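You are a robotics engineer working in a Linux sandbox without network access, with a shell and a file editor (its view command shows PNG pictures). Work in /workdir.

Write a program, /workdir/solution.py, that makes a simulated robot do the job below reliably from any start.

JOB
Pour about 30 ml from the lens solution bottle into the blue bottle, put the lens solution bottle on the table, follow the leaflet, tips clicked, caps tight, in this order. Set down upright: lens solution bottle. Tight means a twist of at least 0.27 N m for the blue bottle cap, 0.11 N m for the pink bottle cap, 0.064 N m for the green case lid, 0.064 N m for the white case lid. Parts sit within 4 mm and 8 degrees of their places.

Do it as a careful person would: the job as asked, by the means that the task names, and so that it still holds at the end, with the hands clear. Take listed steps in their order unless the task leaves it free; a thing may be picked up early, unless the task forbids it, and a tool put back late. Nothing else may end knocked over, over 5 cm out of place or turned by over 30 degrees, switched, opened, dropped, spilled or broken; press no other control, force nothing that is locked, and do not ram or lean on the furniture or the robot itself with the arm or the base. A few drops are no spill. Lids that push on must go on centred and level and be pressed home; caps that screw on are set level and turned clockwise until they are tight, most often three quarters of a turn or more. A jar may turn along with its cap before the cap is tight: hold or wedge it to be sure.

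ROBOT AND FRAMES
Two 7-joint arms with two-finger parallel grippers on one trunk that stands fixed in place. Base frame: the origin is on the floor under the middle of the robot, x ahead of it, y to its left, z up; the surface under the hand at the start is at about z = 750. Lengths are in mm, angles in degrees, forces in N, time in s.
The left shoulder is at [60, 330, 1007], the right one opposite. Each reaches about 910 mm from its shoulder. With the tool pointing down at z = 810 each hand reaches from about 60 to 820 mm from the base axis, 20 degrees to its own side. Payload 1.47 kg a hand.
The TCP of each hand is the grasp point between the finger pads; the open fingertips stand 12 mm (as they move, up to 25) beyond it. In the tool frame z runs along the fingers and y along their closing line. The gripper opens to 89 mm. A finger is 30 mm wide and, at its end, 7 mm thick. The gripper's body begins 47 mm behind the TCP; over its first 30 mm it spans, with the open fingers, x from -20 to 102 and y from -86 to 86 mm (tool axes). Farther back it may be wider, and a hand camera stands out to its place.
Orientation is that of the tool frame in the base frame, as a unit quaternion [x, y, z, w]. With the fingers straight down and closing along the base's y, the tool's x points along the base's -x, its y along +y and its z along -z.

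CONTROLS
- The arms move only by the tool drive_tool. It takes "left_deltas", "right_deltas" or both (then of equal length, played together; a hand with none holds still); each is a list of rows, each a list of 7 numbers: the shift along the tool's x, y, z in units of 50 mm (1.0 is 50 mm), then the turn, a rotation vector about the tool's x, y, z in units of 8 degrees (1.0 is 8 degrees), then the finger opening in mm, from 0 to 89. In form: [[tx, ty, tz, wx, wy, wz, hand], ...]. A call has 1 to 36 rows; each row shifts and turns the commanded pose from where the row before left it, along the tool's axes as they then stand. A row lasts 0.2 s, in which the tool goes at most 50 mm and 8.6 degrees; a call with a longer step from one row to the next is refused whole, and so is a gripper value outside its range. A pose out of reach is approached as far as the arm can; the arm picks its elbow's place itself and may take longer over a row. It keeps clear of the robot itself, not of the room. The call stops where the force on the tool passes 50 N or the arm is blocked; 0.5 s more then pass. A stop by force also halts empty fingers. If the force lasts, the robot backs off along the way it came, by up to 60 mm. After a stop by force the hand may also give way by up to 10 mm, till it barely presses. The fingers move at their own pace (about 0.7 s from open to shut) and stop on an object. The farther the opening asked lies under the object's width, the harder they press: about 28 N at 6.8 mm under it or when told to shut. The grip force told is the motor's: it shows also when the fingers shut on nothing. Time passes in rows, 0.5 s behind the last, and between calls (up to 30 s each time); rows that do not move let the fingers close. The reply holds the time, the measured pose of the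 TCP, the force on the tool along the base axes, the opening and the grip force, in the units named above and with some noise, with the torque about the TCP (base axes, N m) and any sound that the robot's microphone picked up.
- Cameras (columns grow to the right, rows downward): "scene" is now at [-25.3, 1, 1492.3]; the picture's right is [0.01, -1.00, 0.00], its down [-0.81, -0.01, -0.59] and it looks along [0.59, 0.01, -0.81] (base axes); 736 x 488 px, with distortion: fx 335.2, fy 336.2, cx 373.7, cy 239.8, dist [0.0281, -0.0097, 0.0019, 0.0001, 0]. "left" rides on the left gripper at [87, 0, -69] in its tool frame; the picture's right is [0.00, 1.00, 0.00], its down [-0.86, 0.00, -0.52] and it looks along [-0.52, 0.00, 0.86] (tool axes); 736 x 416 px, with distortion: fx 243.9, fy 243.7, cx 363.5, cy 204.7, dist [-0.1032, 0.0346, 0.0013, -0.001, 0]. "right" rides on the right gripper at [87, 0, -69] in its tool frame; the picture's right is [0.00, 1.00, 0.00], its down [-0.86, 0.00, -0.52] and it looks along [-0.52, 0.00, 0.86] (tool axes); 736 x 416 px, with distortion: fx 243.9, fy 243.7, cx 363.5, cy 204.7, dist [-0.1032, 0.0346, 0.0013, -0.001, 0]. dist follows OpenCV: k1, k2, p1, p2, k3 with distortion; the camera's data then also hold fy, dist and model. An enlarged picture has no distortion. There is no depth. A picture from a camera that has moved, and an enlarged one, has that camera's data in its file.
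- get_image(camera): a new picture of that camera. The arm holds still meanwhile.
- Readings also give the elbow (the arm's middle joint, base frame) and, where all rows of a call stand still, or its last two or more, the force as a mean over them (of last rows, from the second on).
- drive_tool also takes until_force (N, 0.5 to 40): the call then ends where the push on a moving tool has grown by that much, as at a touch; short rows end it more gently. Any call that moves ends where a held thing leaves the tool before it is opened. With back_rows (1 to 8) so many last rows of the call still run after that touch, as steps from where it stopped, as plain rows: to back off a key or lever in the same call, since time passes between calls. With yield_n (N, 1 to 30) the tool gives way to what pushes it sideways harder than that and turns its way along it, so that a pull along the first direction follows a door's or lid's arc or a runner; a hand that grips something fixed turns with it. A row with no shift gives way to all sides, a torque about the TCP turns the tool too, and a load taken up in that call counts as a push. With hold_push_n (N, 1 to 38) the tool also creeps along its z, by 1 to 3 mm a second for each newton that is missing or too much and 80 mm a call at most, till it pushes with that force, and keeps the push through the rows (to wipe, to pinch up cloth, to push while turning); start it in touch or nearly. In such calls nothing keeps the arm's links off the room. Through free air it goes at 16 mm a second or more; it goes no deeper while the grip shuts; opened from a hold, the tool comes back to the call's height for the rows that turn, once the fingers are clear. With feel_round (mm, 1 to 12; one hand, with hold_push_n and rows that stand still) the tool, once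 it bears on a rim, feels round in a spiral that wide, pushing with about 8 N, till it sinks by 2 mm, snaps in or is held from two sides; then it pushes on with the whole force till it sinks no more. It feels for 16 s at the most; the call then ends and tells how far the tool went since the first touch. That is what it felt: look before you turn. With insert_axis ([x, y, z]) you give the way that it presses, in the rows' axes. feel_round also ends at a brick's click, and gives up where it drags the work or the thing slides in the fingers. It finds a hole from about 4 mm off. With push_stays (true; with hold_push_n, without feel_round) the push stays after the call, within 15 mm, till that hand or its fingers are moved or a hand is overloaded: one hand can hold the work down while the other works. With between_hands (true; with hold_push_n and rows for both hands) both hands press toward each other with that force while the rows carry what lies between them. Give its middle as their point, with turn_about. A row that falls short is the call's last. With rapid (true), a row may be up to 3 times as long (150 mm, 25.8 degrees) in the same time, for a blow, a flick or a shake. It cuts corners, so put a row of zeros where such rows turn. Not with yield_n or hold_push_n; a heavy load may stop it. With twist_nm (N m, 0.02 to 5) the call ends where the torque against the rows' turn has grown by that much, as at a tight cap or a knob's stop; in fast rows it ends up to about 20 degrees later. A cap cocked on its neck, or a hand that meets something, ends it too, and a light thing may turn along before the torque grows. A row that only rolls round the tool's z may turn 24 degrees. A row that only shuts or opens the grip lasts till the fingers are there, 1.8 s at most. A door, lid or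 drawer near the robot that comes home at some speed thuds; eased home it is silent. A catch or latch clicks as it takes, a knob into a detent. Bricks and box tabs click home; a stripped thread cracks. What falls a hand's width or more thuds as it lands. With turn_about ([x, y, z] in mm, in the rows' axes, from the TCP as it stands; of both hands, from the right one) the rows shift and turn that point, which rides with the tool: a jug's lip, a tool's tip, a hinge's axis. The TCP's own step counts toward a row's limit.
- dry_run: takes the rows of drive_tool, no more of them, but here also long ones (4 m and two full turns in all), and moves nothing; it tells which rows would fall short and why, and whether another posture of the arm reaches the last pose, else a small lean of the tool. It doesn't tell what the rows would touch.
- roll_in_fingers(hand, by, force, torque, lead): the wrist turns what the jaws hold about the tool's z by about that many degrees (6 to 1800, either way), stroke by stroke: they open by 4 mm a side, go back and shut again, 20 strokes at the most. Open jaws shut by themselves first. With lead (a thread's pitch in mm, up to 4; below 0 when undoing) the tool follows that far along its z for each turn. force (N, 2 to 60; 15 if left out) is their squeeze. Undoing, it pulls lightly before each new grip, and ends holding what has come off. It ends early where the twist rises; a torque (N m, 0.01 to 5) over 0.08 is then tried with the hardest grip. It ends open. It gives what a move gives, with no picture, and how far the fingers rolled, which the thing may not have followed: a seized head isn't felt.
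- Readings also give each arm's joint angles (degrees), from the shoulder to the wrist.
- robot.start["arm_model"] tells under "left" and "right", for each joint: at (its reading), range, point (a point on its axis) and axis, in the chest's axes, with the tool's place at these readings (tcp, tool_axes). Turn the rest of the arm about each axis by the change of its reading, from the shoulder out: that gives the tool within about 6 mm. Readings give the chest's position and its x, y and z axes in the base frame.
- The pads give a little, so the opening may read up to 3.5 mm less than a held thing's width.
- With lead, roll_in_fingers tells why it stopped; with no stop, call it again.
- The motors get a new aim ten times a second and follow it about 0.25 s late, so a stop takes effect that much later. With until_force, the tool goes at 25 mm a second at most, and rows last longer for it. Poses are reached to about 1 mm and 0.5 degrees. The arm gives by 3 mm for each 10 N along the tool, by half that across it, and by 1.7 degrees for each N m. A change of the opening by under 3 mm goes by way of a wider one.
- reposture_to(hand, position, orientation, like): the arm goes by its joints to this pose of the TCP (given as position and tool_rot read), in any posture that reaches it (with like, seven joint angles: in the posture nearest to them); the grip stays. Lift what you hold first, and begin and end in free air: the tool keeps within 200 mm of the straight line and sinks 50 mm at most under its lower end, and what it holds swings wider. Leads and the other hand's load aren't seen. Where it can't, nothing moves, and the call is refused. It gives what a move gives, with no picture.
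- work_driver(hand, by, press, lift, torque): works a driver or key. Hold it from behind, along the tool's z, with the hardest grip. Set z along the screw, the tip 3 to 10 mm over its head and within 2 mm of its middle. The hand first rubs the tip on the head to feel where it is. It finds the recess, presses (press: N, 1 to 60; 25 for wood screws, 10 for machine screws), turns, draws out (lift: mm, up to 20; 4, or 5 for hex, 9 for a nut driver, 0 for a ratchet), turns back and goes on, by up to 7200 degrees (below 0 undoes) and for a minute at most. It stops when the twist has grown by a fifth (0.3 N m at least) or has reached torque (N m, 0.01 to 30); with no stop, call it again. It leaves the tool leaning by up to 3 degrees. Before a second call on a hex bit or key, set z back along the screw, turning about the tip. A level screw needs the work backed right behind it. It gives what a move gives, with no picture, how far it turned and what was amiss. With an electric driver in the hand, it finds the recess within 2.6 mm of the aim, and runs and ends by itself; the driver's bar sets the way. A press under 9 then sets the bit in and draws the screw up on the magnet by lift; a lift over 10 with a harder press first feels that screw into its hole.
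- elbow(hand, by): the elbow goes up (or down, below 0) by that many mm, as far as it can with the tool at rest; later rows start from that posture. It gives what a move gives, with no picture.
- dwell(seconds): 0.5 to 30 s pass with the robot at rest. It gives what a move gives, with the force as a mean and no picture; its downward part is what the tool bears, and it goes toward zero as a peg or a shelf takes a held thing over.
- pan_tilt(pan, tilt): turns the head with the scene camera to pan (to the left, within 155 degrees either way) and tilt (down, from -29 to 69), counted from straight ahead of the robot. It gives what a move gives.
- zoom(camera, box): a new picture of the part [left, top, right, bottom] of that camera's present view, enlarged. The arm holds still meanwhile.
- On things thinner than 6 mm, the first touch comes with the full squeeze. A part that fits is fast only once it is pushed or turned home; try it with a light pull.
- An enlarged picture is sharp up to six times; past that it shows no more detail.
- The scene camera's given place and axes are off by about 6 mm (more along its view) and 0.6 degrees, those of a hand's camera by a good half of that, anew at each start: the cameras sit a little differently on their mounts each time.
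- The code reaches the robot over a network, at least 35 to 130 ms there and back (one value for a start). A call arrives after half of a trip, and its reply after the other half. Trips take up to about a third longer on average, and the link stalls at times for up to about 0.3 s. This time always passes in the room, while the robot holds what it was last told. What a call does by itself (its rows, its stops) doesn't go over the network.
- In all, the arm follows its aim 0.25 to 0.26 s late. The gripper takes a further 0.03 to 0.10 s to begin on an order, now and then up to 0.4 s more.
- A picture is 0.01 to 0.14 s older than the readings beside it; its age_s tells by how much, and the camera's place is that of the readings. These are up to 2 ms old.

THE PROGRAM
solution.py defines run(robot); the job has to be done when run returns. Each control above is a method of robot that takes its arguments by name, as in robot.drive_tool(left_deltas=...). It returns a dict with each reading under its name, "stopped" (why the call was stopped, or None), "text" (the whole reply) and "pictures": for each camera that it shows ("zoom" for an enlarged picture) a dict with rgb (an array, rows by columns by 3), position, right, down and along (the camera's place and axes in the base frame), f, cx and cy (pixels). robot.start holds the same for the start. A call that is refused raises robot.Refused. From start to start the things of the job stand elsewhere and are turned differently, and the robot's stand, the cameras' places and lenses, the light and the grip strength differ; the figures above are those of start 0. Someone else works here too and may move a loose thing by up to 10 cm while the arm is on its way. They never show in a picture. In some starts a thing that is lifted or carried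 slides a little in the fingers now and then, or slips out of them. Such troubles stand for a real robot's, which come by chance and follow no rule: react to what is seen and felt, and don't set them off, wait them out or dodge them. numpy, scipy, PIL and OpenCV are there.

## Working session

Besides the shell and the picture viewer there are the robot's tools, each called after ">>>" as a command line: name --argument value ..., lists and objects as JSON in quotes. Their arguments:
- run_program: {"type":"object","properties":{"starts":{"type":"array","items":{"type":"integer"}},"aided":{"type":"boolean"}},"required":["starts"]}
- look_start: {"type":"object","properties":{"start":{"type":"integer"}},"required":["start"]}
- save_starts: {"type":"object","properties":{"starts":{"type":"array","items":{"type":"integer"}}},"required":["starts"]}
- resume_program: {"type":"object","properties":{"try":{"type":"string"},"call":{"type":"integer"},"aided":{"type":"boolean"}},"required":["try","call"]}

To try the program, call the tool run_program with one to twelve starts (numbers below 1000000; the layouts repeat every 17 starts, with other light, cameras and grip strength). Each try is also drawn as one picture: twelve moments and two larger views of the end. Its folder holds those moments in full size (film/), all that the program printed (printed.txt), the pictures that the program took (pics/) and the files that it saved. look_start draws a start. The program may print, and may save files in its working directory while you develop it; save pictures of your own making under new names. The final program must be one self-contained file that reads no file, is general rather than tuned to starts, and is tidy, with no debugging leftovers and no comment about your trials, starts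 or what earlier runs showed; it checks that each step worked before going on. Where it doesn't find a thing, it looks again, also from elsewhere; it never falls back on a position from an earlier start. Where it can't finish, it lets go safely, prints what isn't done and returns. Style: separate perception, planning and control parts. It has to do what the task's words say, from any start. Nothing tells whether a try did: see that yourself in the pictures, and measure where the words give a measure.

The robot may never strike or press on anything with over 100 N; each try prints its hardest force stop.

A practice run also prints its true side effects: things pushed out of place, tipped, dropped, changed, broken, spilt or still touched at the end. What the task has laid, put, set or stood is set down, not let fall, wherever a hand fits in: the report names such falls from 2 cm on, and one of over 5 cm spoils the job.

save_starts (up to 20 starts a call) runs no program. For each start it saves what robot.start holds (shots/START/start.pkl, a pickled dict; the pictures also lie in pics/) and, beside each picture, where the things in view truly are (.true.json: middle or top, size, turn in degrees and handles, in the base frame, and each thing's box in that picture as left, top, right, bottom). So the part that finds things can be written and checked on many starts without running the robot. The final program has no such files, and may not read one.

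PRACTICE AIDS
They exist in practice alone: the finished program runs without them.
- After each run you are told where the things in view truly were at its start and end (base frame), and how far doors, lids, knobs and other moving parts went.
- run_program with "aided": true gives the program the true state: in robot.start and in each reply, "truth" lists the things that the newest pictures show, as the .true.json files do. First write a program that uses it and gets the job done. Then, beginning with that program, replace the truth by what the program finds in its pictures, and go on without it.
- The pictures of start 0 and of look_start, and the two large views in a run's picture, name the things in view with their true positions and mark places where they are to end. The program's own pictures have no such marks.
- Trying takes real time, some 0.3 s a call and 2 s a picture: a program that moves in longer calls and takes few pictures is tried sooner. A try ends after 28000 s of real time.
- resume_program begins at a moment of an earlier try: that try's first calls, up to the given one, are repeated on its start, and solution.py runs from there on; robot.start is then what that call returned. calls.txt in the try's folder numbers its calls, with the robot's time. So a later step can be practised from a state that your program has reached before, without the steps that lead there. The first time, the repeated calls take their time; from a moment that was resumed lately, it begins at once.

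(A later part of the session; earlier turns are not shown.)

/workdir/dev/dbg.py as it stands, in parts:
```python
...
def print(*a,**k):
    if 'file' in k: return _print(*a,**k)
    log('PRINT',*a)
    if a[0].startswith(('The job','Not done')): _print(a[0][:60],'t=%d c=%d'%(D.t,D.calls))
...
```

>>> run_program --starts '[212,213,214,215,216,1003,20010,300035,410009,520015,630017,740002]'

```text
start 212: the program ran to its end; ended at 1733 s after 1255 calls; force stops 0; side effects: none; picture: runs/053_start212/film.png
truly, at the start (base frame, mm): lens solution bottle middle [384.0, 340.0, 828.0], turned -104.0 degrees; blue bottle middle [279.0, 136.0, 796.0], turned -88.0 degrees; table top [665.0, 30.0, 750.0], turned -90.0 degrees; travel caddy middle [337.0, -72.0, 772.0], turned 15.0 degrees; pink bottle middle [286.0, 61.0, 796.0], turned 71.0 degrees; twin case middle [529.0, 210.0, 767.0], turned 132.0 degrees; blue dropper tip middle [556.0, 91.0, 770.0], turned 151.0 degrees; blue bottle cap middle [283.0, 233.0, 775.0], turned -34.0 degrees; pink dropper tip middle [477.0, -236.0, 770.0], turned 120.0 degrees; pink bottle cap middle [267.0, -216.0, 775.0], turned -114.0 degrees; green case lid middle [499.0, 78.0, 764.0], turned 173.0 degrees; white case lid middle [339.0, -362.0, 764.0], turned 11.0 degrees; cream work board middle [429.0, -62.0, 754.0], turned -92.0 degrees
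truly, at the end (base frame, mm): lens solution bottle middle [685.0, 337.0, 828.0], turned -174.0 degrees; blue bottle middle [296.0, -62.0, 800.0], turned -138.0 degrees; table top [665.0, 30.0, 750.0], turned -90.0 degrees; travel caddy middle [339.0, -72.0, 772.0], turned 15.0 degrees; pink bottle middle [370.0, -41.0, 800.0], turned 87.0 degrees; twin case middle [346.0, -99.0, 788.0], turned 14.0 degrees; blue dropper tip middle [296.0, -62.0, 843.0], turned 150.0 degrees; blue bottle cap middle [296.0, -62.0, 842.0], turned -116.0 degrees; pink dropper tip middle [370.0, -41.0, 843.0], turned 115.0 degrees; pink bottle cap middle [370.0, -41.0, 842.0], turned 151.0 degrees; green case lid middle [327.0, -103.0, 794.0], turned -108.0 degrees; white case lid middle [364.0, -94.0, 794.0], turned 142.0 degrees
truly, parts that move: lens solution bottle flip lid turns from 0 (shut) to 150 (open) degrees: -0 at the start, -0 to -0 on the way, -0 at the end
Could not pour 30 ml into the blue bottle at attempt 1: there is no room for the left hand
The blue bottle holds 30 ml by its level and 30 ml by weight.
The blue tip has clicked.
The pink tip has clicked.
The blue cap is tight at 0.43 N m, after 444 degrees.
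The pink cap is tight at 0.63 N m, after 455 degrees.
The green lid is tight at 0.34 N m, after 270 degrees.
The white lid is tight at 0.16 N m, after 276 degrees.
The job is done.

start 213: the program ran to its end; ended at 1545 s after 1116 calls; force stops 0; side effects: none; picture: runs/053_start213/film.png
truly, at the start (base frame, mm): lens solution bottle middle [443.0, 310.0, 828.0], turned -44.0 degrees; blue bottle middle [421.0, 6.0, 796.0], turned 11.0 degrees; table top [665.0, -20.0, 750.0], turned -90.0 degrees; travel caddy middle [366.0, -95.0, 772.0], turned -92.0 degrees; pink bottle middle [342.0, 108.0, 796.0], turned -32.0 degrees; twin case middle [532.0, -89.0, 767.0], turned 127.0 degrees; blue dropper tip middle [512.0, -16.0, 770.0], turned 36.0 degrees; blue bottle cap middle [269.0, -13.0, 775.0], turned 126.0 degrees; pink dropper tip middle [294.0, -271.0, 770.0], turned -38.0 degrees; pink bottle cap middle [528.0, -247.0, 775.0], turned 132.0 degrees; green case lid middle [345.0, 204.0, 764.0], turned -91.0 degrees; white case lid middle [466.0, -160.0, 764.0], turned 17.0 degrees; cream work board middle [421.0, -97.0, 754.0], turned -92.0 degrees
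truly, at the end (base frame, mm): lens solution bottle middle [671.0, 305.0, 828.0], turned -134.0 degrees; blue bottle middle [389.0, -59.0, 800.0], turned 14.0 degrees; travel caddy middle [365.0, -96.0, 772.0], turned -92.0 degrees; pink bottle middle [386.0, -134.0, 800.0], turned -83.0 degrees; twin case middle [338.0, -96.0, 788.0], turned -94.0 degrees; blue dropper tip middle [389.0, -59.0, 843.0], turned 34.0 degrees; blue bottle cap middle [389.0, -59.0, 842.0], turned 42.0 degrees; pink dropper tip middle [386.0, -134.0, 843.0], turned -39.0 degrees; pink bottle cap middle [386.0, -134.0, 842.0], turned 41.0 degrees; green case lid middle [340.0, -77.0, 794.0], turned -13.0 degrees; white case lid middle [337.0, -115.0, 794.0], turned 25.0 degrees
truly, parts that move: lens solution bottle flip lid turns from 0 (shut) to 150 (open) degrees: -0 at the start, -0 to -0 on the way, -0 at the end
The blue bottle holds 30 ml by its level and 27 ml by weight.
The blue tip has clicked.
The pink tip has clicked.
The blue cap is tight at 0.45 N m, after 445 degrees.
The pink cap is tight at 0.57 N m, after 453 degrees.
The green lid is tight at 0.22 N m, after 282 degrees.
The white lid is tight at 0.27 N m, after 282 degrees.
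The job is done.

start 214: the program ran to its end; ended at 2406 s after 1723 calls; force stops 0; side effects: none; picture: runs/053_start214/film.png
truly, at the start (base frame, mm): lens solution bottle middle [498.0, 467.0, 828.0], turned 84.0 degrees; blue bottle middle [330.0, -29.0, 796.0], turned 151.0 degrees; table top [715.0, 130.0, 750.0], turned -90.0 degrees; travel caddy middle [419.0, -11.0, 772.0], turned -90.0 degrees; pink bottle middle [318.0, 73.0, 796.0], turned -7.0 degrees; twin case middle [538.0, 181.0, 767.0], turned -45.0 degrees; blue dropper tip middle [274.0, 206.0, 758.0], turned 130.0 degrees; blue bottle cap middle [530.0, 75.0, 775.0], turned 47.0 degrees; pink dropper tip middle [345.0, -280.0, 770.0], turned 144.0 degrees; pink bottle cap middle [622.0, 42.0, 775.0], turned 137.0 degrees; green case lid middle [577.0, -117.0, 764.0], turned 176.0 degrees; white case lid middle [480.0, -249.0, 764.0], turned 74.0 degrees
truly, at the end (base frame, mm): lens solution bottle middle [704.0, 400.0, 828.0], turned 64.0 degrees; blue bottle middle [443.0, 26.0, 800.0], turned 60.0 degrees; table top [715.0, 130.0, 750.0], turned -90.0 degrees; travel caddy middle [420.0, -11.0, 772.0], turned -92.0 degrees; pink bottle middle [441.0, -49.0, 800.0], turned -93.0 degrees; twin case middle [393.0, -11.0, 788.0], turned -93.0 degrees; blue bottle cap middle [443.0, 26.0, 842.0], turned -38.0 degrees; pink bottle cap middle [441.0, -49.0, 842.0], turned 38.0 degrees; green case lid middle [394.0, 8.0, 794.0], turned -28.0 degrees; white case lid middle [392.0, -30.0, 794.0], turned -109.0 degrees
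truly, parts that move: lens solution bottle flip lid turns from 0 (shut) to 150 (open) degrees: -0 at the start, -0 to -0 on the way, -0 at the end; kitchen scale tare button slides from 0 (shut) to 2 (open) mm: -0 at the start, -0 to -0 on the way, -0 at the end
The blue bottle holds 31 ml by its level and 29 ml by weight.
Could not seat the blue tip at attempt 1: the blue tip does not rest as it seemed to
The blue tip has clicked.
The pink tip has clicked.
Could not seat the pink cap at attempt 1: the pink cap slipped out of the fingers
The blue cap is tight at 0.44 N m, after 445 degrees.
The pink cap is tight at 0.45 N m, after 455 degrees.
The green lid is tight at 0.32 N m, after 284 degrees.
Could not seat the white lid at attempt 1: the white lid does not go in
Could not seat the white lid at attempt 2: the white lid is not where it was
The white lid is tight at 0.33 N m, after 282 degrees.
The job is done.

start 215: the program ran to its end; ended at 1474 s after 1002 calls; force stops 0; side effects: none; picture: runs/053_start215/film.png
truly, at the start (base frame, mm): lens solution bottle middle [523.0, 463.0, 828.0], turned 23.0 degrees; blue bottle middle [607.0, 362.0, 796.0], turned 87.0 degrees; table top [765.0, 130.0, 750.0], turned -90.0 degrees; travel caddy middle [444.0, 57.0, 772.0], turned 161.0 degrees; pink bottle middle [657.0, 90.0, 796.0], turned -77.0 degrees; twin case middle [625.0, 189.0, 767.0], turned 127.0 degrees; blue dropper tip middle [398.0, 156.0, 770.0], turned 11.0 degrees; blue bottle cap middle [533.0, 330.0, 775.0], turned 179.0 degrees; pink dropper tip middle [606.0, -204.0, 770.0], turned -176.0 degrees; pink bottle cap middle [373.0, -184.0, 775.0], turned -155.0 degrees; green case lid middle [604.0, -124.0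, 764.0], turned 100.0 degrees; white case lid middle [563.0, 75.0, 764.0], turned -121.0 degrees
truly, at the end (base frame, mm): lens solution bottle middle [766.0, 465.0, 828.0], turned 52.0 degrees; blue bottle middle [466.0, 21.0, 800.0], turned 55.0 degrees; table top [765.0, 130.0, 750.0], turned -90.0 degrees; travel caddy middle [441.0, 58.0, 772.0], turned 153.0 degrees; pink bottle middle [398.0, 54.0, 800.0], turned -95.0 degrees; twin case middle [454.0, 81.0, 788.0], turned 152.0 degrees; blue dropper tip middle [466.0, 21.0, 843.0], turned 4.0 degrees; pink dropper tip middle [398.0, 54.0, 843.0], turned 175.0 degrees; pink bottle cap middle [398.0, 54.0, 842.0], turned 106.0 degrees; green case lid middle [471.0, 73.0, 794.0], turned 141.0 degrees; white case lid middle [437.0, 90.0, 794.0], turned -38.0 degrees
truly, parts that move: lens solution bottle flip lid turns from 0 (shut) to 150 (open) degrees: -0 at the start, -0 to -0 on the way, -0 at the end
The blue bottle holds 31 ml by its level and 33 ml by weight.
The blue tip has clicked.
The pink tip has clicked.
The blue cap is tight at 0.49 N m, after 450 degrees.
The pink cap is tight at 0.52 N m, after 452 degrees.
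The green lid is tight at 0.26 N m, after 274 degrees.
The white lid is tight at 0.27 N m, after 287 degrees.
The job is done.

start 216: the program ran to its end; ended at 1627 s after 1114 calls; force stops 0; side effects: none; picture: runs/053_start216/film.png
truly, at the start (base frame, mm): lens solution bottle middle [534.0, 370.0, 828.0], turned 122.0 degrees; blue bottle middle [593.0, 122.0, 796.0], turned -20.0 degrees; table top [765.0, 30.0, 750.0], turned -90.0 degrees; travel caddy middle [426.0, -85.0, 772.0], turned -130.0 degrees; pink bottle middle [537.0, -342.0, 796.0], turned 14.0 degrees; twin case middle [615.0, -66.0, 767.0], turned -21.0 degrees; blue dropper tip middle [648.0, 33.0, 770.0], turned -58.0 degrees; blue bottle cap middle [557.0, 191.0, 775.0], turned -73.0 degrees; pink dropper tip middle [633.0, -299.0, 770.0], turned 110.0 degrees; pink bottle cap middle [611.0, -155.0, 775.0], turned 147.0 degrees; green case lid middle [401.0, 117.0, 764.0], turned -20.0 degrees; white case lid middle [464.0, -310.0, 764.0], turned 43.0 degrees
truly, at the end (base frame, mm): lens solution bottle middle [751.0, 320.0, 828.0], turned 62.0 degrees; blue bottle middle [467.0, -73.0, 800.0], turned -21.0 degrees; table top [765.0, 30.0, 750.0], turned -90.0 degrees; travel caddy middle [425.0, -87.0, 772.0], turned -132.0 degrees; pink bottle middle [417.0, -129.0, 800.0], turned 56.0 degrees; twin case middle [405.0, -69.0, 788.0], turned -134.0 degrees; blue bottle cap middle [467.0, -73.0, 842.0], turned -158.0 degrees; pink bottle cap middle [417.0, -129.0, 842.0], turned 49.0 degrees; green case lid middle [418.0, -55.0, 794.0], turned 95.0 degrees; white case lid middle [392.0, -82.0, 794.0], turned 45.0 degrees
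truly, parts that move: lens solution bottle flip lid turns from 0 (shut) to 150 (open) degrees: -0 at the start, -0 to -0 on the way, -0 at the end
The blue bottle holds 29 ml by its level and 26 ml by weight.
The blue tip has clicked.
The pink tip has clicked.
The blue cap is tight at 0.44 N m, after 445 degrees.
The pink cap is tight at 0.76 N m, after 480 degrees.
The green lid is tight at 0.30 N m, after 285 degrees.
Could not seat the white lid at attempt 1: the white lid is not where it was
The white lid is tight at 0.35 N m, after 284 degrees.
The job is done.

start 1003: the program ran to its end; ended at 1550 s after 1137 calls; force stops 0; side effects: none; picture: runs/053_start1003/film.png
truly, at the start (base frame, mm): lens solution bottle middle [443.0, 334.0, 828.0], turned -104.0 degrees; blue bottle middle [518.0, 91.0, 796.0], turned 172.0 degrees; table top [665.0, -20.0, 750.0], turned -90.0 degrees; travel caddy middle [528.0, -57.0, 772.0], turned 166.0 degrees; pink bottle middle [376.0, -293.0, 796.0], turned -144.0 degrees; twin case middle [556.0, -181.0, 767.0], turned -163.0 degrees; blue dropper tip middle [268.0, 41.0, 770.0], turned -136.0 degrees; blue bottle cap middle [377.0, 160.0, 775.0], turned -54.0 degrees; pink dropper tip middle [509.0, -278.0, 770.0], turned -179.0 degrees; pink bottle cap middle [450.0, -203.0, 775.0], turned 153.0 degrees; green case lid middle [278.0, -46.0, 764.0], turned 96.0 degrees; white case lid middle [418.0, -409.0, 764.0], turned 57.0 degrees; cream work board middle [416.0, -144.0, 754.0], turned -90.0 degrees
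truly, at the end (base frame, mm): lens solution bottle middle [671.0, 304.0, 828.0], turned -154.0 degrees; blue bottle middle [558.0, -86.0, 800.0], turned 149.0 degrees; table top [665.0, -20.0, 750.0], turned -90.0 degrees; travel caddy middle [529.0, -54.0, 772.0], turned 163.0 degrees; pink bottle middle [486.0, -65.0, 800.0], turned -66.0 degrees; twin case middle [537.0, -28.0, 788.0], turned 162.0 degrees; blue bottle cap middle [558.0, -86.0, 842.0], turned -139.0 degrees; pink bottle cap middle [486.0, -65.0, 842.0], turned 62.0 degrees; green case lid middle [555.0, -34.0, 794.0], turned 141.0 degrees; white case lid middle [519.0, -22.0, 794.0], turned 146.0 degrees
truly, parts that move: lens solution bottle flip lid turns from 0 (shut) to 150 (open) degrees: -0 at the start, -0 to -0 on the way, -0 at the end
The blue bottle holds 30 ml by its level and 28 ml by weight.
The blue tip has clicked.
The pink tip has clicked.
The blue cap is tight at 0.42 N m, after 445 degrees.
The pink cap is tight at 0.53 N m, after 452 degrees.
The green lid is tight at 0.18 N m, after 280 degrees.
The white lid is tight at 0.27 N m, after 274 degrees.
The job is done.

start 20010: the program ran to its end; ended at 1182 s after 753 calls; force stops 0; side effects: none; picture: runs/053_start20010/film.png
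truly, at the start (base frame, mm): lens solution bottle middle [431.0, 258.0, 828.0], turned -125.0 degrees; blue bottle middle [397.0, -56.0, 796.0], turned 9.0 degrees; table top [665.0, -70.0, 750.0], turned -90.0 degrees; travel caddy middle [382.0, -191.0, 772.0], turned 47.0 degrees; pink bottle middle [318.0, 31.0, 796.0], turned -110.0 degrees; twin case middle [557.0, -108.0, 767.0], turned -14.0 degrees; blue dropper tip middle [285.0, 139.0, 770.0], turned -135.0 degrees; blue bottle cap middle [480.0, 2.0, 775.0], turned 116.0 degrees; pink dropper tip middle [443.0, -312.0, 770.0], turned 122.0 degrees; pink bottle cap middle [264.0, -352.0, 775.0], turned 121.0 degrees; green case lid middle [556.0, -19.0, 764.0], turned -82.0 degrees; white case lid middle [527.0, -242.0, 764.0], turned -49.0 degrees
truly, at the end (base frame, mm): lens solution bottle middle [671.0, 224.0, 828.0], turned 175.0 degrees; blue bottle middle [340.0, -203.0, 800.0], turned -131.0 degrees; table top [665.0, -70.0, 750.0], turned -90.0 degrees; travel caddy middle [382.0, -190.0, 772.0], turned 47.0 degrees; pink bottle middle [319.0, -95.0, 796.0], turned -67.0 degrees; twin case middle [557.0, -108.0, 767.0], turned -14.0 degrees; blue bottle cap middle [340.0, -203.0, 846.0], turned 116.0 degrees; pink bottle cap middle [319.0, -95.0, 842.0], turned 170.0 degrees; green case lid middle [556.0, -19.0, 764.0], turned -82.0 degrees; white case lid middle [527.0, -242.0, 764.0], turned -49.0 degrees
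truly, parts that move: lens solution bottle flip lid turns from 0 (shut) to 150 (open) degrees: -0 at the start, -0 to -0 on the way, -0 at the end
The blue bottle holds 31 ml by its level and 30 ml by weight.
The blue tip has clicked.
The pink tip has clicked.
Could not seat the pink cap at attempt 1: the pink cap does not go in
Could not seat the pink cap at attempt 2: the pink cap is not where it was
Could not seat the pink cap at attempt 3: the pink cap is not where it was
Could not seat the pink cap at attempt 4: no arm has a clear way
Could not seat the pink cap at attempt 5: the pink cap is not where it was
Could not seat the pink cap at attempt 6: no arm has a clear way
Could not seat the pink cap at attempt 7: no arm has a clear way
Could not seat the pink cap at attempt 8: no arm has a clear way
Not done: seat the pink cap; tighten the blue cap; tighten the pink cap; seat the case; seat the green lid; tighten the green lid; seat the white lid; tighten the white lid; check the finished set

start 300035: the program ran to its end; ended at 1617 s after 1097 calls; force stops 0; side effects: none; picture: runs/053_start300035/film.png
truly, at the start (base frame, mm): lens solution bottle middle [447.0, 423.0, 828.0], turned 104.0 degrees; blue bottle middle [367.0, 107.0, 796.0], turned -66.0 degrees; table top [665.0, 80.0, 750.0], turned -90.0 degrees; travel caddy middle [383.0, -11.0, 772.0], turned 97.0 degrees; pink bottle middle [443.0, -317.0, 796.0], turned -21.0 degrees; twin case middle [526.0, -16.0, 767.0], turned -19.0 degrees; blue dropper tip middle [522.0, -73.0, 770.0], turned -28.0 degrees; blue bottle cap middle [520.0, 150.0, 775.0], turned -36.0 degrees; pink dropper tip middle [296.0, -254.0, 770.0], turned 76.0 degrees; pink bottle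 cap middle [368.0, -167.0, 775.0], turned 93.0 degrees; green case lid middle [342.0, 243.0, 764.0], turned 123.0 degrees; white case lid middle [545.0, 46.0, 764.0], turned 35.0 degrees
truly, at the end (base frame, mm): lens solution bottle middle [656.0, 384.0, 828.0], turned 54.0 degrees; blue bottle middle [366.0, -51.0, 800.0], turned -176.0 degrees; table top [665.0, 80.0, 750.0], turned -90.0 degrees; travel caddy middle [384.0, -11.0, 772.0], turned 95.0 degrees; pink bottle middle [359.0, 26.0, 800.0], turned -64.0 degrees; twin case middle [411.0, -9.0, 788.0], turned 93.0 degrees; blue dropper tip middle [366.0, -51.0, 843.0], turned -49.0 degrees; blue bottle cap middle [366.0, -51.0, 842.0], turned -144.0 degrees; pink dropper tip middle [359.0, 26.0, 843.0], turned 73.0 degrees; pink bottle cap middle [359.0, 26.0, 842.0], turned 2.0 degrees; green case lid middle [412.0, -28.0, 794.0], turned 169.0 degrees; white case lid middle [410.0, 10.0, 794.0], turned 49.0 degrees
truly, parts that move: lens solution bottle flip lid turns from 0 (shut) to 150 (open) degrees: -0 at the start, -0 to -0 on the way, -0 at the end
Could not pour 30 ml into the blue bottle at attempt 1: there is no room for the left hand
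The blue bottle holds 34 ml by its level and 34 ml by weight.
The blue tip has clicked.
The pink tip has clicked.
The blue cap is tight at 0.50 N m, after 480 degrees.
The pink cap is tight at 0.63 N m, after 452 degrees.
The green lid is tight at 0.20 N m, after 276 degrees.
The white lid is tight at 0.31 N m, after 279 degrees.
The job is done.

start 410009: the program ran to its end; ended at 1618 s after 1165 calls; force stops 0; side effects: none; picture: runs/053_start410009/film.png
truly, at the start (base frame, mm): lens solution bottle middle [408.0, 343.0, 828.0], turned 0.0 degrees; blue bottle middle [417.0, -125.0, 796.0], turned 6.0 degrees; table top [665.0, 30.0, 750.0], turned -90.0 degrees; travel caddy middle [549.0, -150.0, 772.0], turned 91.0 degrees; pink bottle middle [300.0, -69.0, 796.0], turned -24.0 degrees; twin case middle [524.0, 197.0, 767.0], turned -84.0 degrees; blue dropper tip middle [423.0, 246.0, 770.0], turned 93.0 degrees; blue bottle cap middle [461.0, 191.0, 775.0], turned -9.0 degrees; pink dropper tip middle [443.0, 0.0, 770.0], turned 146.0 degrees; pink bottle cap middle [373.0, -250.0, 775.0], turned -6.0 degrees; green case lid middle [577.0, -29.0, 764.0], turned -121.0 degrees; white case lid middle [499.0, 71.0, 764.0], turned -110.0 degrees; cream work board middle [433.0, -68.0, 754.0], turned -91.0 degrees
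truly, at the end (base frame, mm): lens solution bottle middle [687.0, 354.0, 828.0], turned -70.0 degrees; blue bottle middle [527.0, -186.0, 800.0], turned 45.0 degrees; table top [665.0, 30.0, 750.0], turned -90.0 degrees; travel caddy middle [549.0, -148.0, 772.0], turned 89.0 degrees; pink bottle middle [527.0, -110.0, 800.0], turned -112.0 degrees; twin case middle [576.0, -148.0, 788.0], turned 88.0 degrees; blue dropper tip middle [527.0, -186.0, 843.0], turned 92.0 degrees; blue bottle cap middle [527.0, -186.0, 842.0], turned -11.0 degrees; pink dropper tip middle [527.0, -110.0, 843.0], turned 139.0 degrees; pink bottle cap middle [527.0, -110.0, 842.0], turned -103.0 degrees; green case lid middle [575.0, -167.0, 794.0], turned 36.0 degrees; white case lid middle [577.0, -129.0, 794.0], turned -91.0 degrees
truly, parts that move: lens solution bottle flip lid turns from 0 (shut) to 150 (open) degrees: -0 at the start, -0 to -0 on the way, -0 at the end
The blue bottle holds 30 ml by its level and 34 ml by weight.
The blue tip has clicked.
The pink tip has clicked.
The blue cap is tight at 0.46 N m, after 443 degrees.
The pink cap is tight at 0.31 N m, after 455 degrees.
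The green lid is tight at 0.27 N m, after 274 degrees.
The white lid is tight at 0.28 N m, after 279 degrees.
The job is done.

start 520015: the program ran to its end; ended at 1591 s after 1139 calls; force stops 0; side effects: none; picture: runs/053_start520015/film.png
truly, at the start (base frame, mm): lens solution bottle middle [447.0, 423.0, 828.0], turned 104.0 degrees; blue bottle middle [367.0, 107.0, 796.0], turned -66.0 degrees; table top [665.0, 80.0, 750.0], turned -90.0 degrees; travel caddy middle [383.0, -11.0, 772.0], turned 97.0 degrees; pink bottle middle [443.0, -317.0, 796.0], turned -21.0 degrees; twin case middle [526.0, -16.0, 767.0], turned -19.0 degrees; blue dropper tip middle [522.0, -73.0, 770.0], turned -28.0 degrees; blue bottle cap middle [520.0, 150.0, 775.0], turned -36.0 degrees; pink dropper tip middle [296.0, -254.0, 770.0], turned 76.0 degrees; pink bottle cap middle [369.0, -167.0, 775.0], turned 93.0 degrees; green case lid middle [342.0, 243.0, 764.0], turned 123.0 degrees; white case lid middle [545.0, 46.0, 764.0], turned 35.0 degrees; cream work board middle [411.0, -23.0, 754.0], turned -92.0 degrees
truly, at the end (base frame, mm): lens solution bottle middle [655.0, 383.0, 828.0], turned 55.0 degrees; blue bottle middle [355.0, -44.0, 800.0], turned -26.0 degrees; table top [665.0, 80.0, 750.0], turned -90.0 degrees; travel caddy middle [380.0, -7.0, 772.0], turned 85.0 degrees; pink bottle middle [360.0, 32.0, 800.0], turned -78.0 degrees; twin case middle [407.0, -10.0, 788.0], turned 84.0 degrees; blue dropper tip middle [355.0, -44.0, 843.0], turned -38.0 degrees; blue bottle cap middle [355.0, -44.0, 842.0], turned -129.0 degrees; pink bottle cap middle [360.0, 32.0, 842.0], turned -13.0 degrees; green case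 lid middle [405.0, -29.0, 794.0], turned 120.0 degrees; white case lid middle [409.0, 9.0, 794.0], turned 44.0 degrees
truly, parts that move: lens solution bottle flip lid turns from 0 (shut) to 150 (open) degrees: -0 at the start, -0 to -0 on the way, -0 at the end
The blue bottle holds 32 ml by its level and 36 ml by weight.
The blue tip has clicked.
The pink tip has clicked.
The blue cap is tight at 0.49 N m, after 445 degrees.
The pink cap is tight at 0.52 N m, after 480 degrees.
The green lid is tight at 0.27 N m, after 278 degrees.
The white lid is tight at 0.26 N m, after 288 degrees.
The job is done.

start 630017: the program ran to its end; ended at 1733 s after 1222 calls; force stops 0; side effects: none; picture: runs/053_start630017/film.png
truly, at the start (base frame, mm): lens solution bottle middle [398.0, 319.0, 828.0], turned 125.0 degrees; blue bottle middle [263.0, 9.0, 796.0], turned -84.0 degrees; table top [665.0, -20.0, 750.0], turned -90.0 degrees; travel caddy middle [353.0, -125.0, 772.0], turned -91.0 degrees; pink bottle middle [253.0, -177.0, 796.0], turned 16.0 degrees; twin case middle [519.0, -135.0, 767.0], turned -173.0 degrees; blue dropper tip middle [504.0, 59.0, 770.0], turned -109.0 degrees; blue bottle cap middle [536.0, 6.0, 775.0], turned 44.0 degrees; pink dropper tip middle [318.0, -241.0, 770.0], turned -58.0 degrees; pink bottle cap middle [295.0, -317.0, 775.0], turned 96.0 degrees; green case lid middle [505.0, -306.0, 764.0], turned 18.0 degrees; white case lid middle [446.0, -122.0, 764.0], turned -31.0 degrees; cream work board middle [408.0, -126.0, 754.0], turned -91.0 degrees
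truly, at the end (base frame, mm): lens solution bottle middle [637.0, 273.0, 828.0], turned 45.0 degrees; blue bottle middle [378.0, -90.0, 800.0], turned -47.0 degrees; table top [665.0, -20.0, 750.0], turned -90.0 degrees; travel caddy middle [354.0, -127.0, 772.0], turned -93.0 degrees; pink bottle middle [374.0, -166.0, 800.0], turned -25.0 degrees; twin case middle [327.0, -127.0, 788.0], turned -94.0 degrees; blue bottle cap middle [378.0, -90.0, 842.0], turned -38.0 degrees; pink bottle cap middle [374.0, -166.0, 842.0], turned 45.0 degrees; green case lid middle [328.0, -108.0, 794.0], turned 175.0 degrees; white case lid middle [326.0, -146.0, 794.0], turned -7.0 degrees
truly, parts that move: lens solution bottle flip lid turns from 0 (shut) to 150 (open) degrees: -0 at the start, -0 to -0 on the way, -0 at the end
The blue bottle holds 30 ml by its level and 30 ml by weight.
The blue tip has clicked.
The pink tip has clicked.
The blue cap is tight at 0.47 N m, after 447 degrees.
The pink cap is tight at 0.40 N m, after 453 degrees.
The green lid is tight at 0.25 N m, after 292 degrees.
Could not seat the white lid at attempt 1: the white lid is not where it was
The white lid is tight at 0.23 N m, after 280 degrees.
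The job is done.

start 740002: the program ran to its end; ended at 1729 s after 1171 calls; force stops 0; side effects: none; picture: runs/053_start740002/film.png
truly, at the start (base frame, mm): lens solution bottle middle [443.0, 310.0, 828.0], turned -44.0 degrees; blue bottle middle [421.0, 6.0, 796.0], turned 11.0 degrees; table top [665.0, -20.0, 750.0], turned -90.0 degrees; travel caddy middle [366.0, -95.0, 772.0], turned -92.0 degrees; pink bottle middle [342.0, 108.0, 796.0], turned -32.0 degrees; twin case middle [532.0, -89.0, 767.0], turned 127.0 degrees; blue dropper tip middle [512.0, -16.0, 770.0], turned 36.0 degrees; blue bottle cap middle [269.0, -13.0, 775.0], turned 126.0 degrees; pink dropper tip middle [294.0, -271.0, 770.0], turned -38.0 degrees; pink bottle cap middle [528.0, -247.0, 775.0], turned 132.0 degrees; green case lid middle [345.0, 204.0, 764.0], turned -91.0 degrees; white case lid middle [466.0, -160.0, 764.0], turned 17.0 degrees; cream work board middle [421.0, -97.0, 754.0], turned -92.0 degrees
truly, at the end (base frame, mm): lens solution bottle middle [655.0, 306.0, 828.0], turned -93.0 degrees; blue bottle middle [389.0, -59.0, 800.0], turned 10.0 degrees; travel caddy middle [364.0, -96.0, 772.0], turned -93.0 degrees; pink bottle middle [385.0, -135.0, 800.0], turned -85.0 degrees; twin case middle [337.0, -95.0, 788.0], turned -94.0 degrees; blue dropper tip middle [389.0, -59.0, 843.0], turned 35.0 degrees; blue bottle cap middle [389.0, -59.0, 842.0], turned 37.0 degrees; pink dropper tip middle [385.0, -135.0, 843.0], turned -40.0 degrees; pink bottle cap middle [385.0, -135.0, 842.0], turned 38.0 degrees; green case lid middle [339.0, -76.0, 794.0], turned -3.0 degrees; white case lid middle [336.0, -114.0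, 794.0], turned -141.0 degrees
truly, parts that move: lens solution bottle flip lid turns from 0 (shut) to 150 (open) degrees: -0 at the start, -0 to -0 on the way, -0 at the end
Could not pour 30 ml into the blue bottle at attempt 1: the lens bottle slipped out of the fingers
The blue bottle holds 29 ml by its level and 28 ml by weight.
The blue tip has clicked.
The pink tip has clicked.
The blue cap is tight at 0.51 N m, after 449 degrees.
The pink cap is tight at 0.64 N m, after 452 degrees.
The green lid is tight at 0.26 N m, after 283 degrees.
The white lid is tight at 0.26 N m, after 274 degrees.
The job is done.
```

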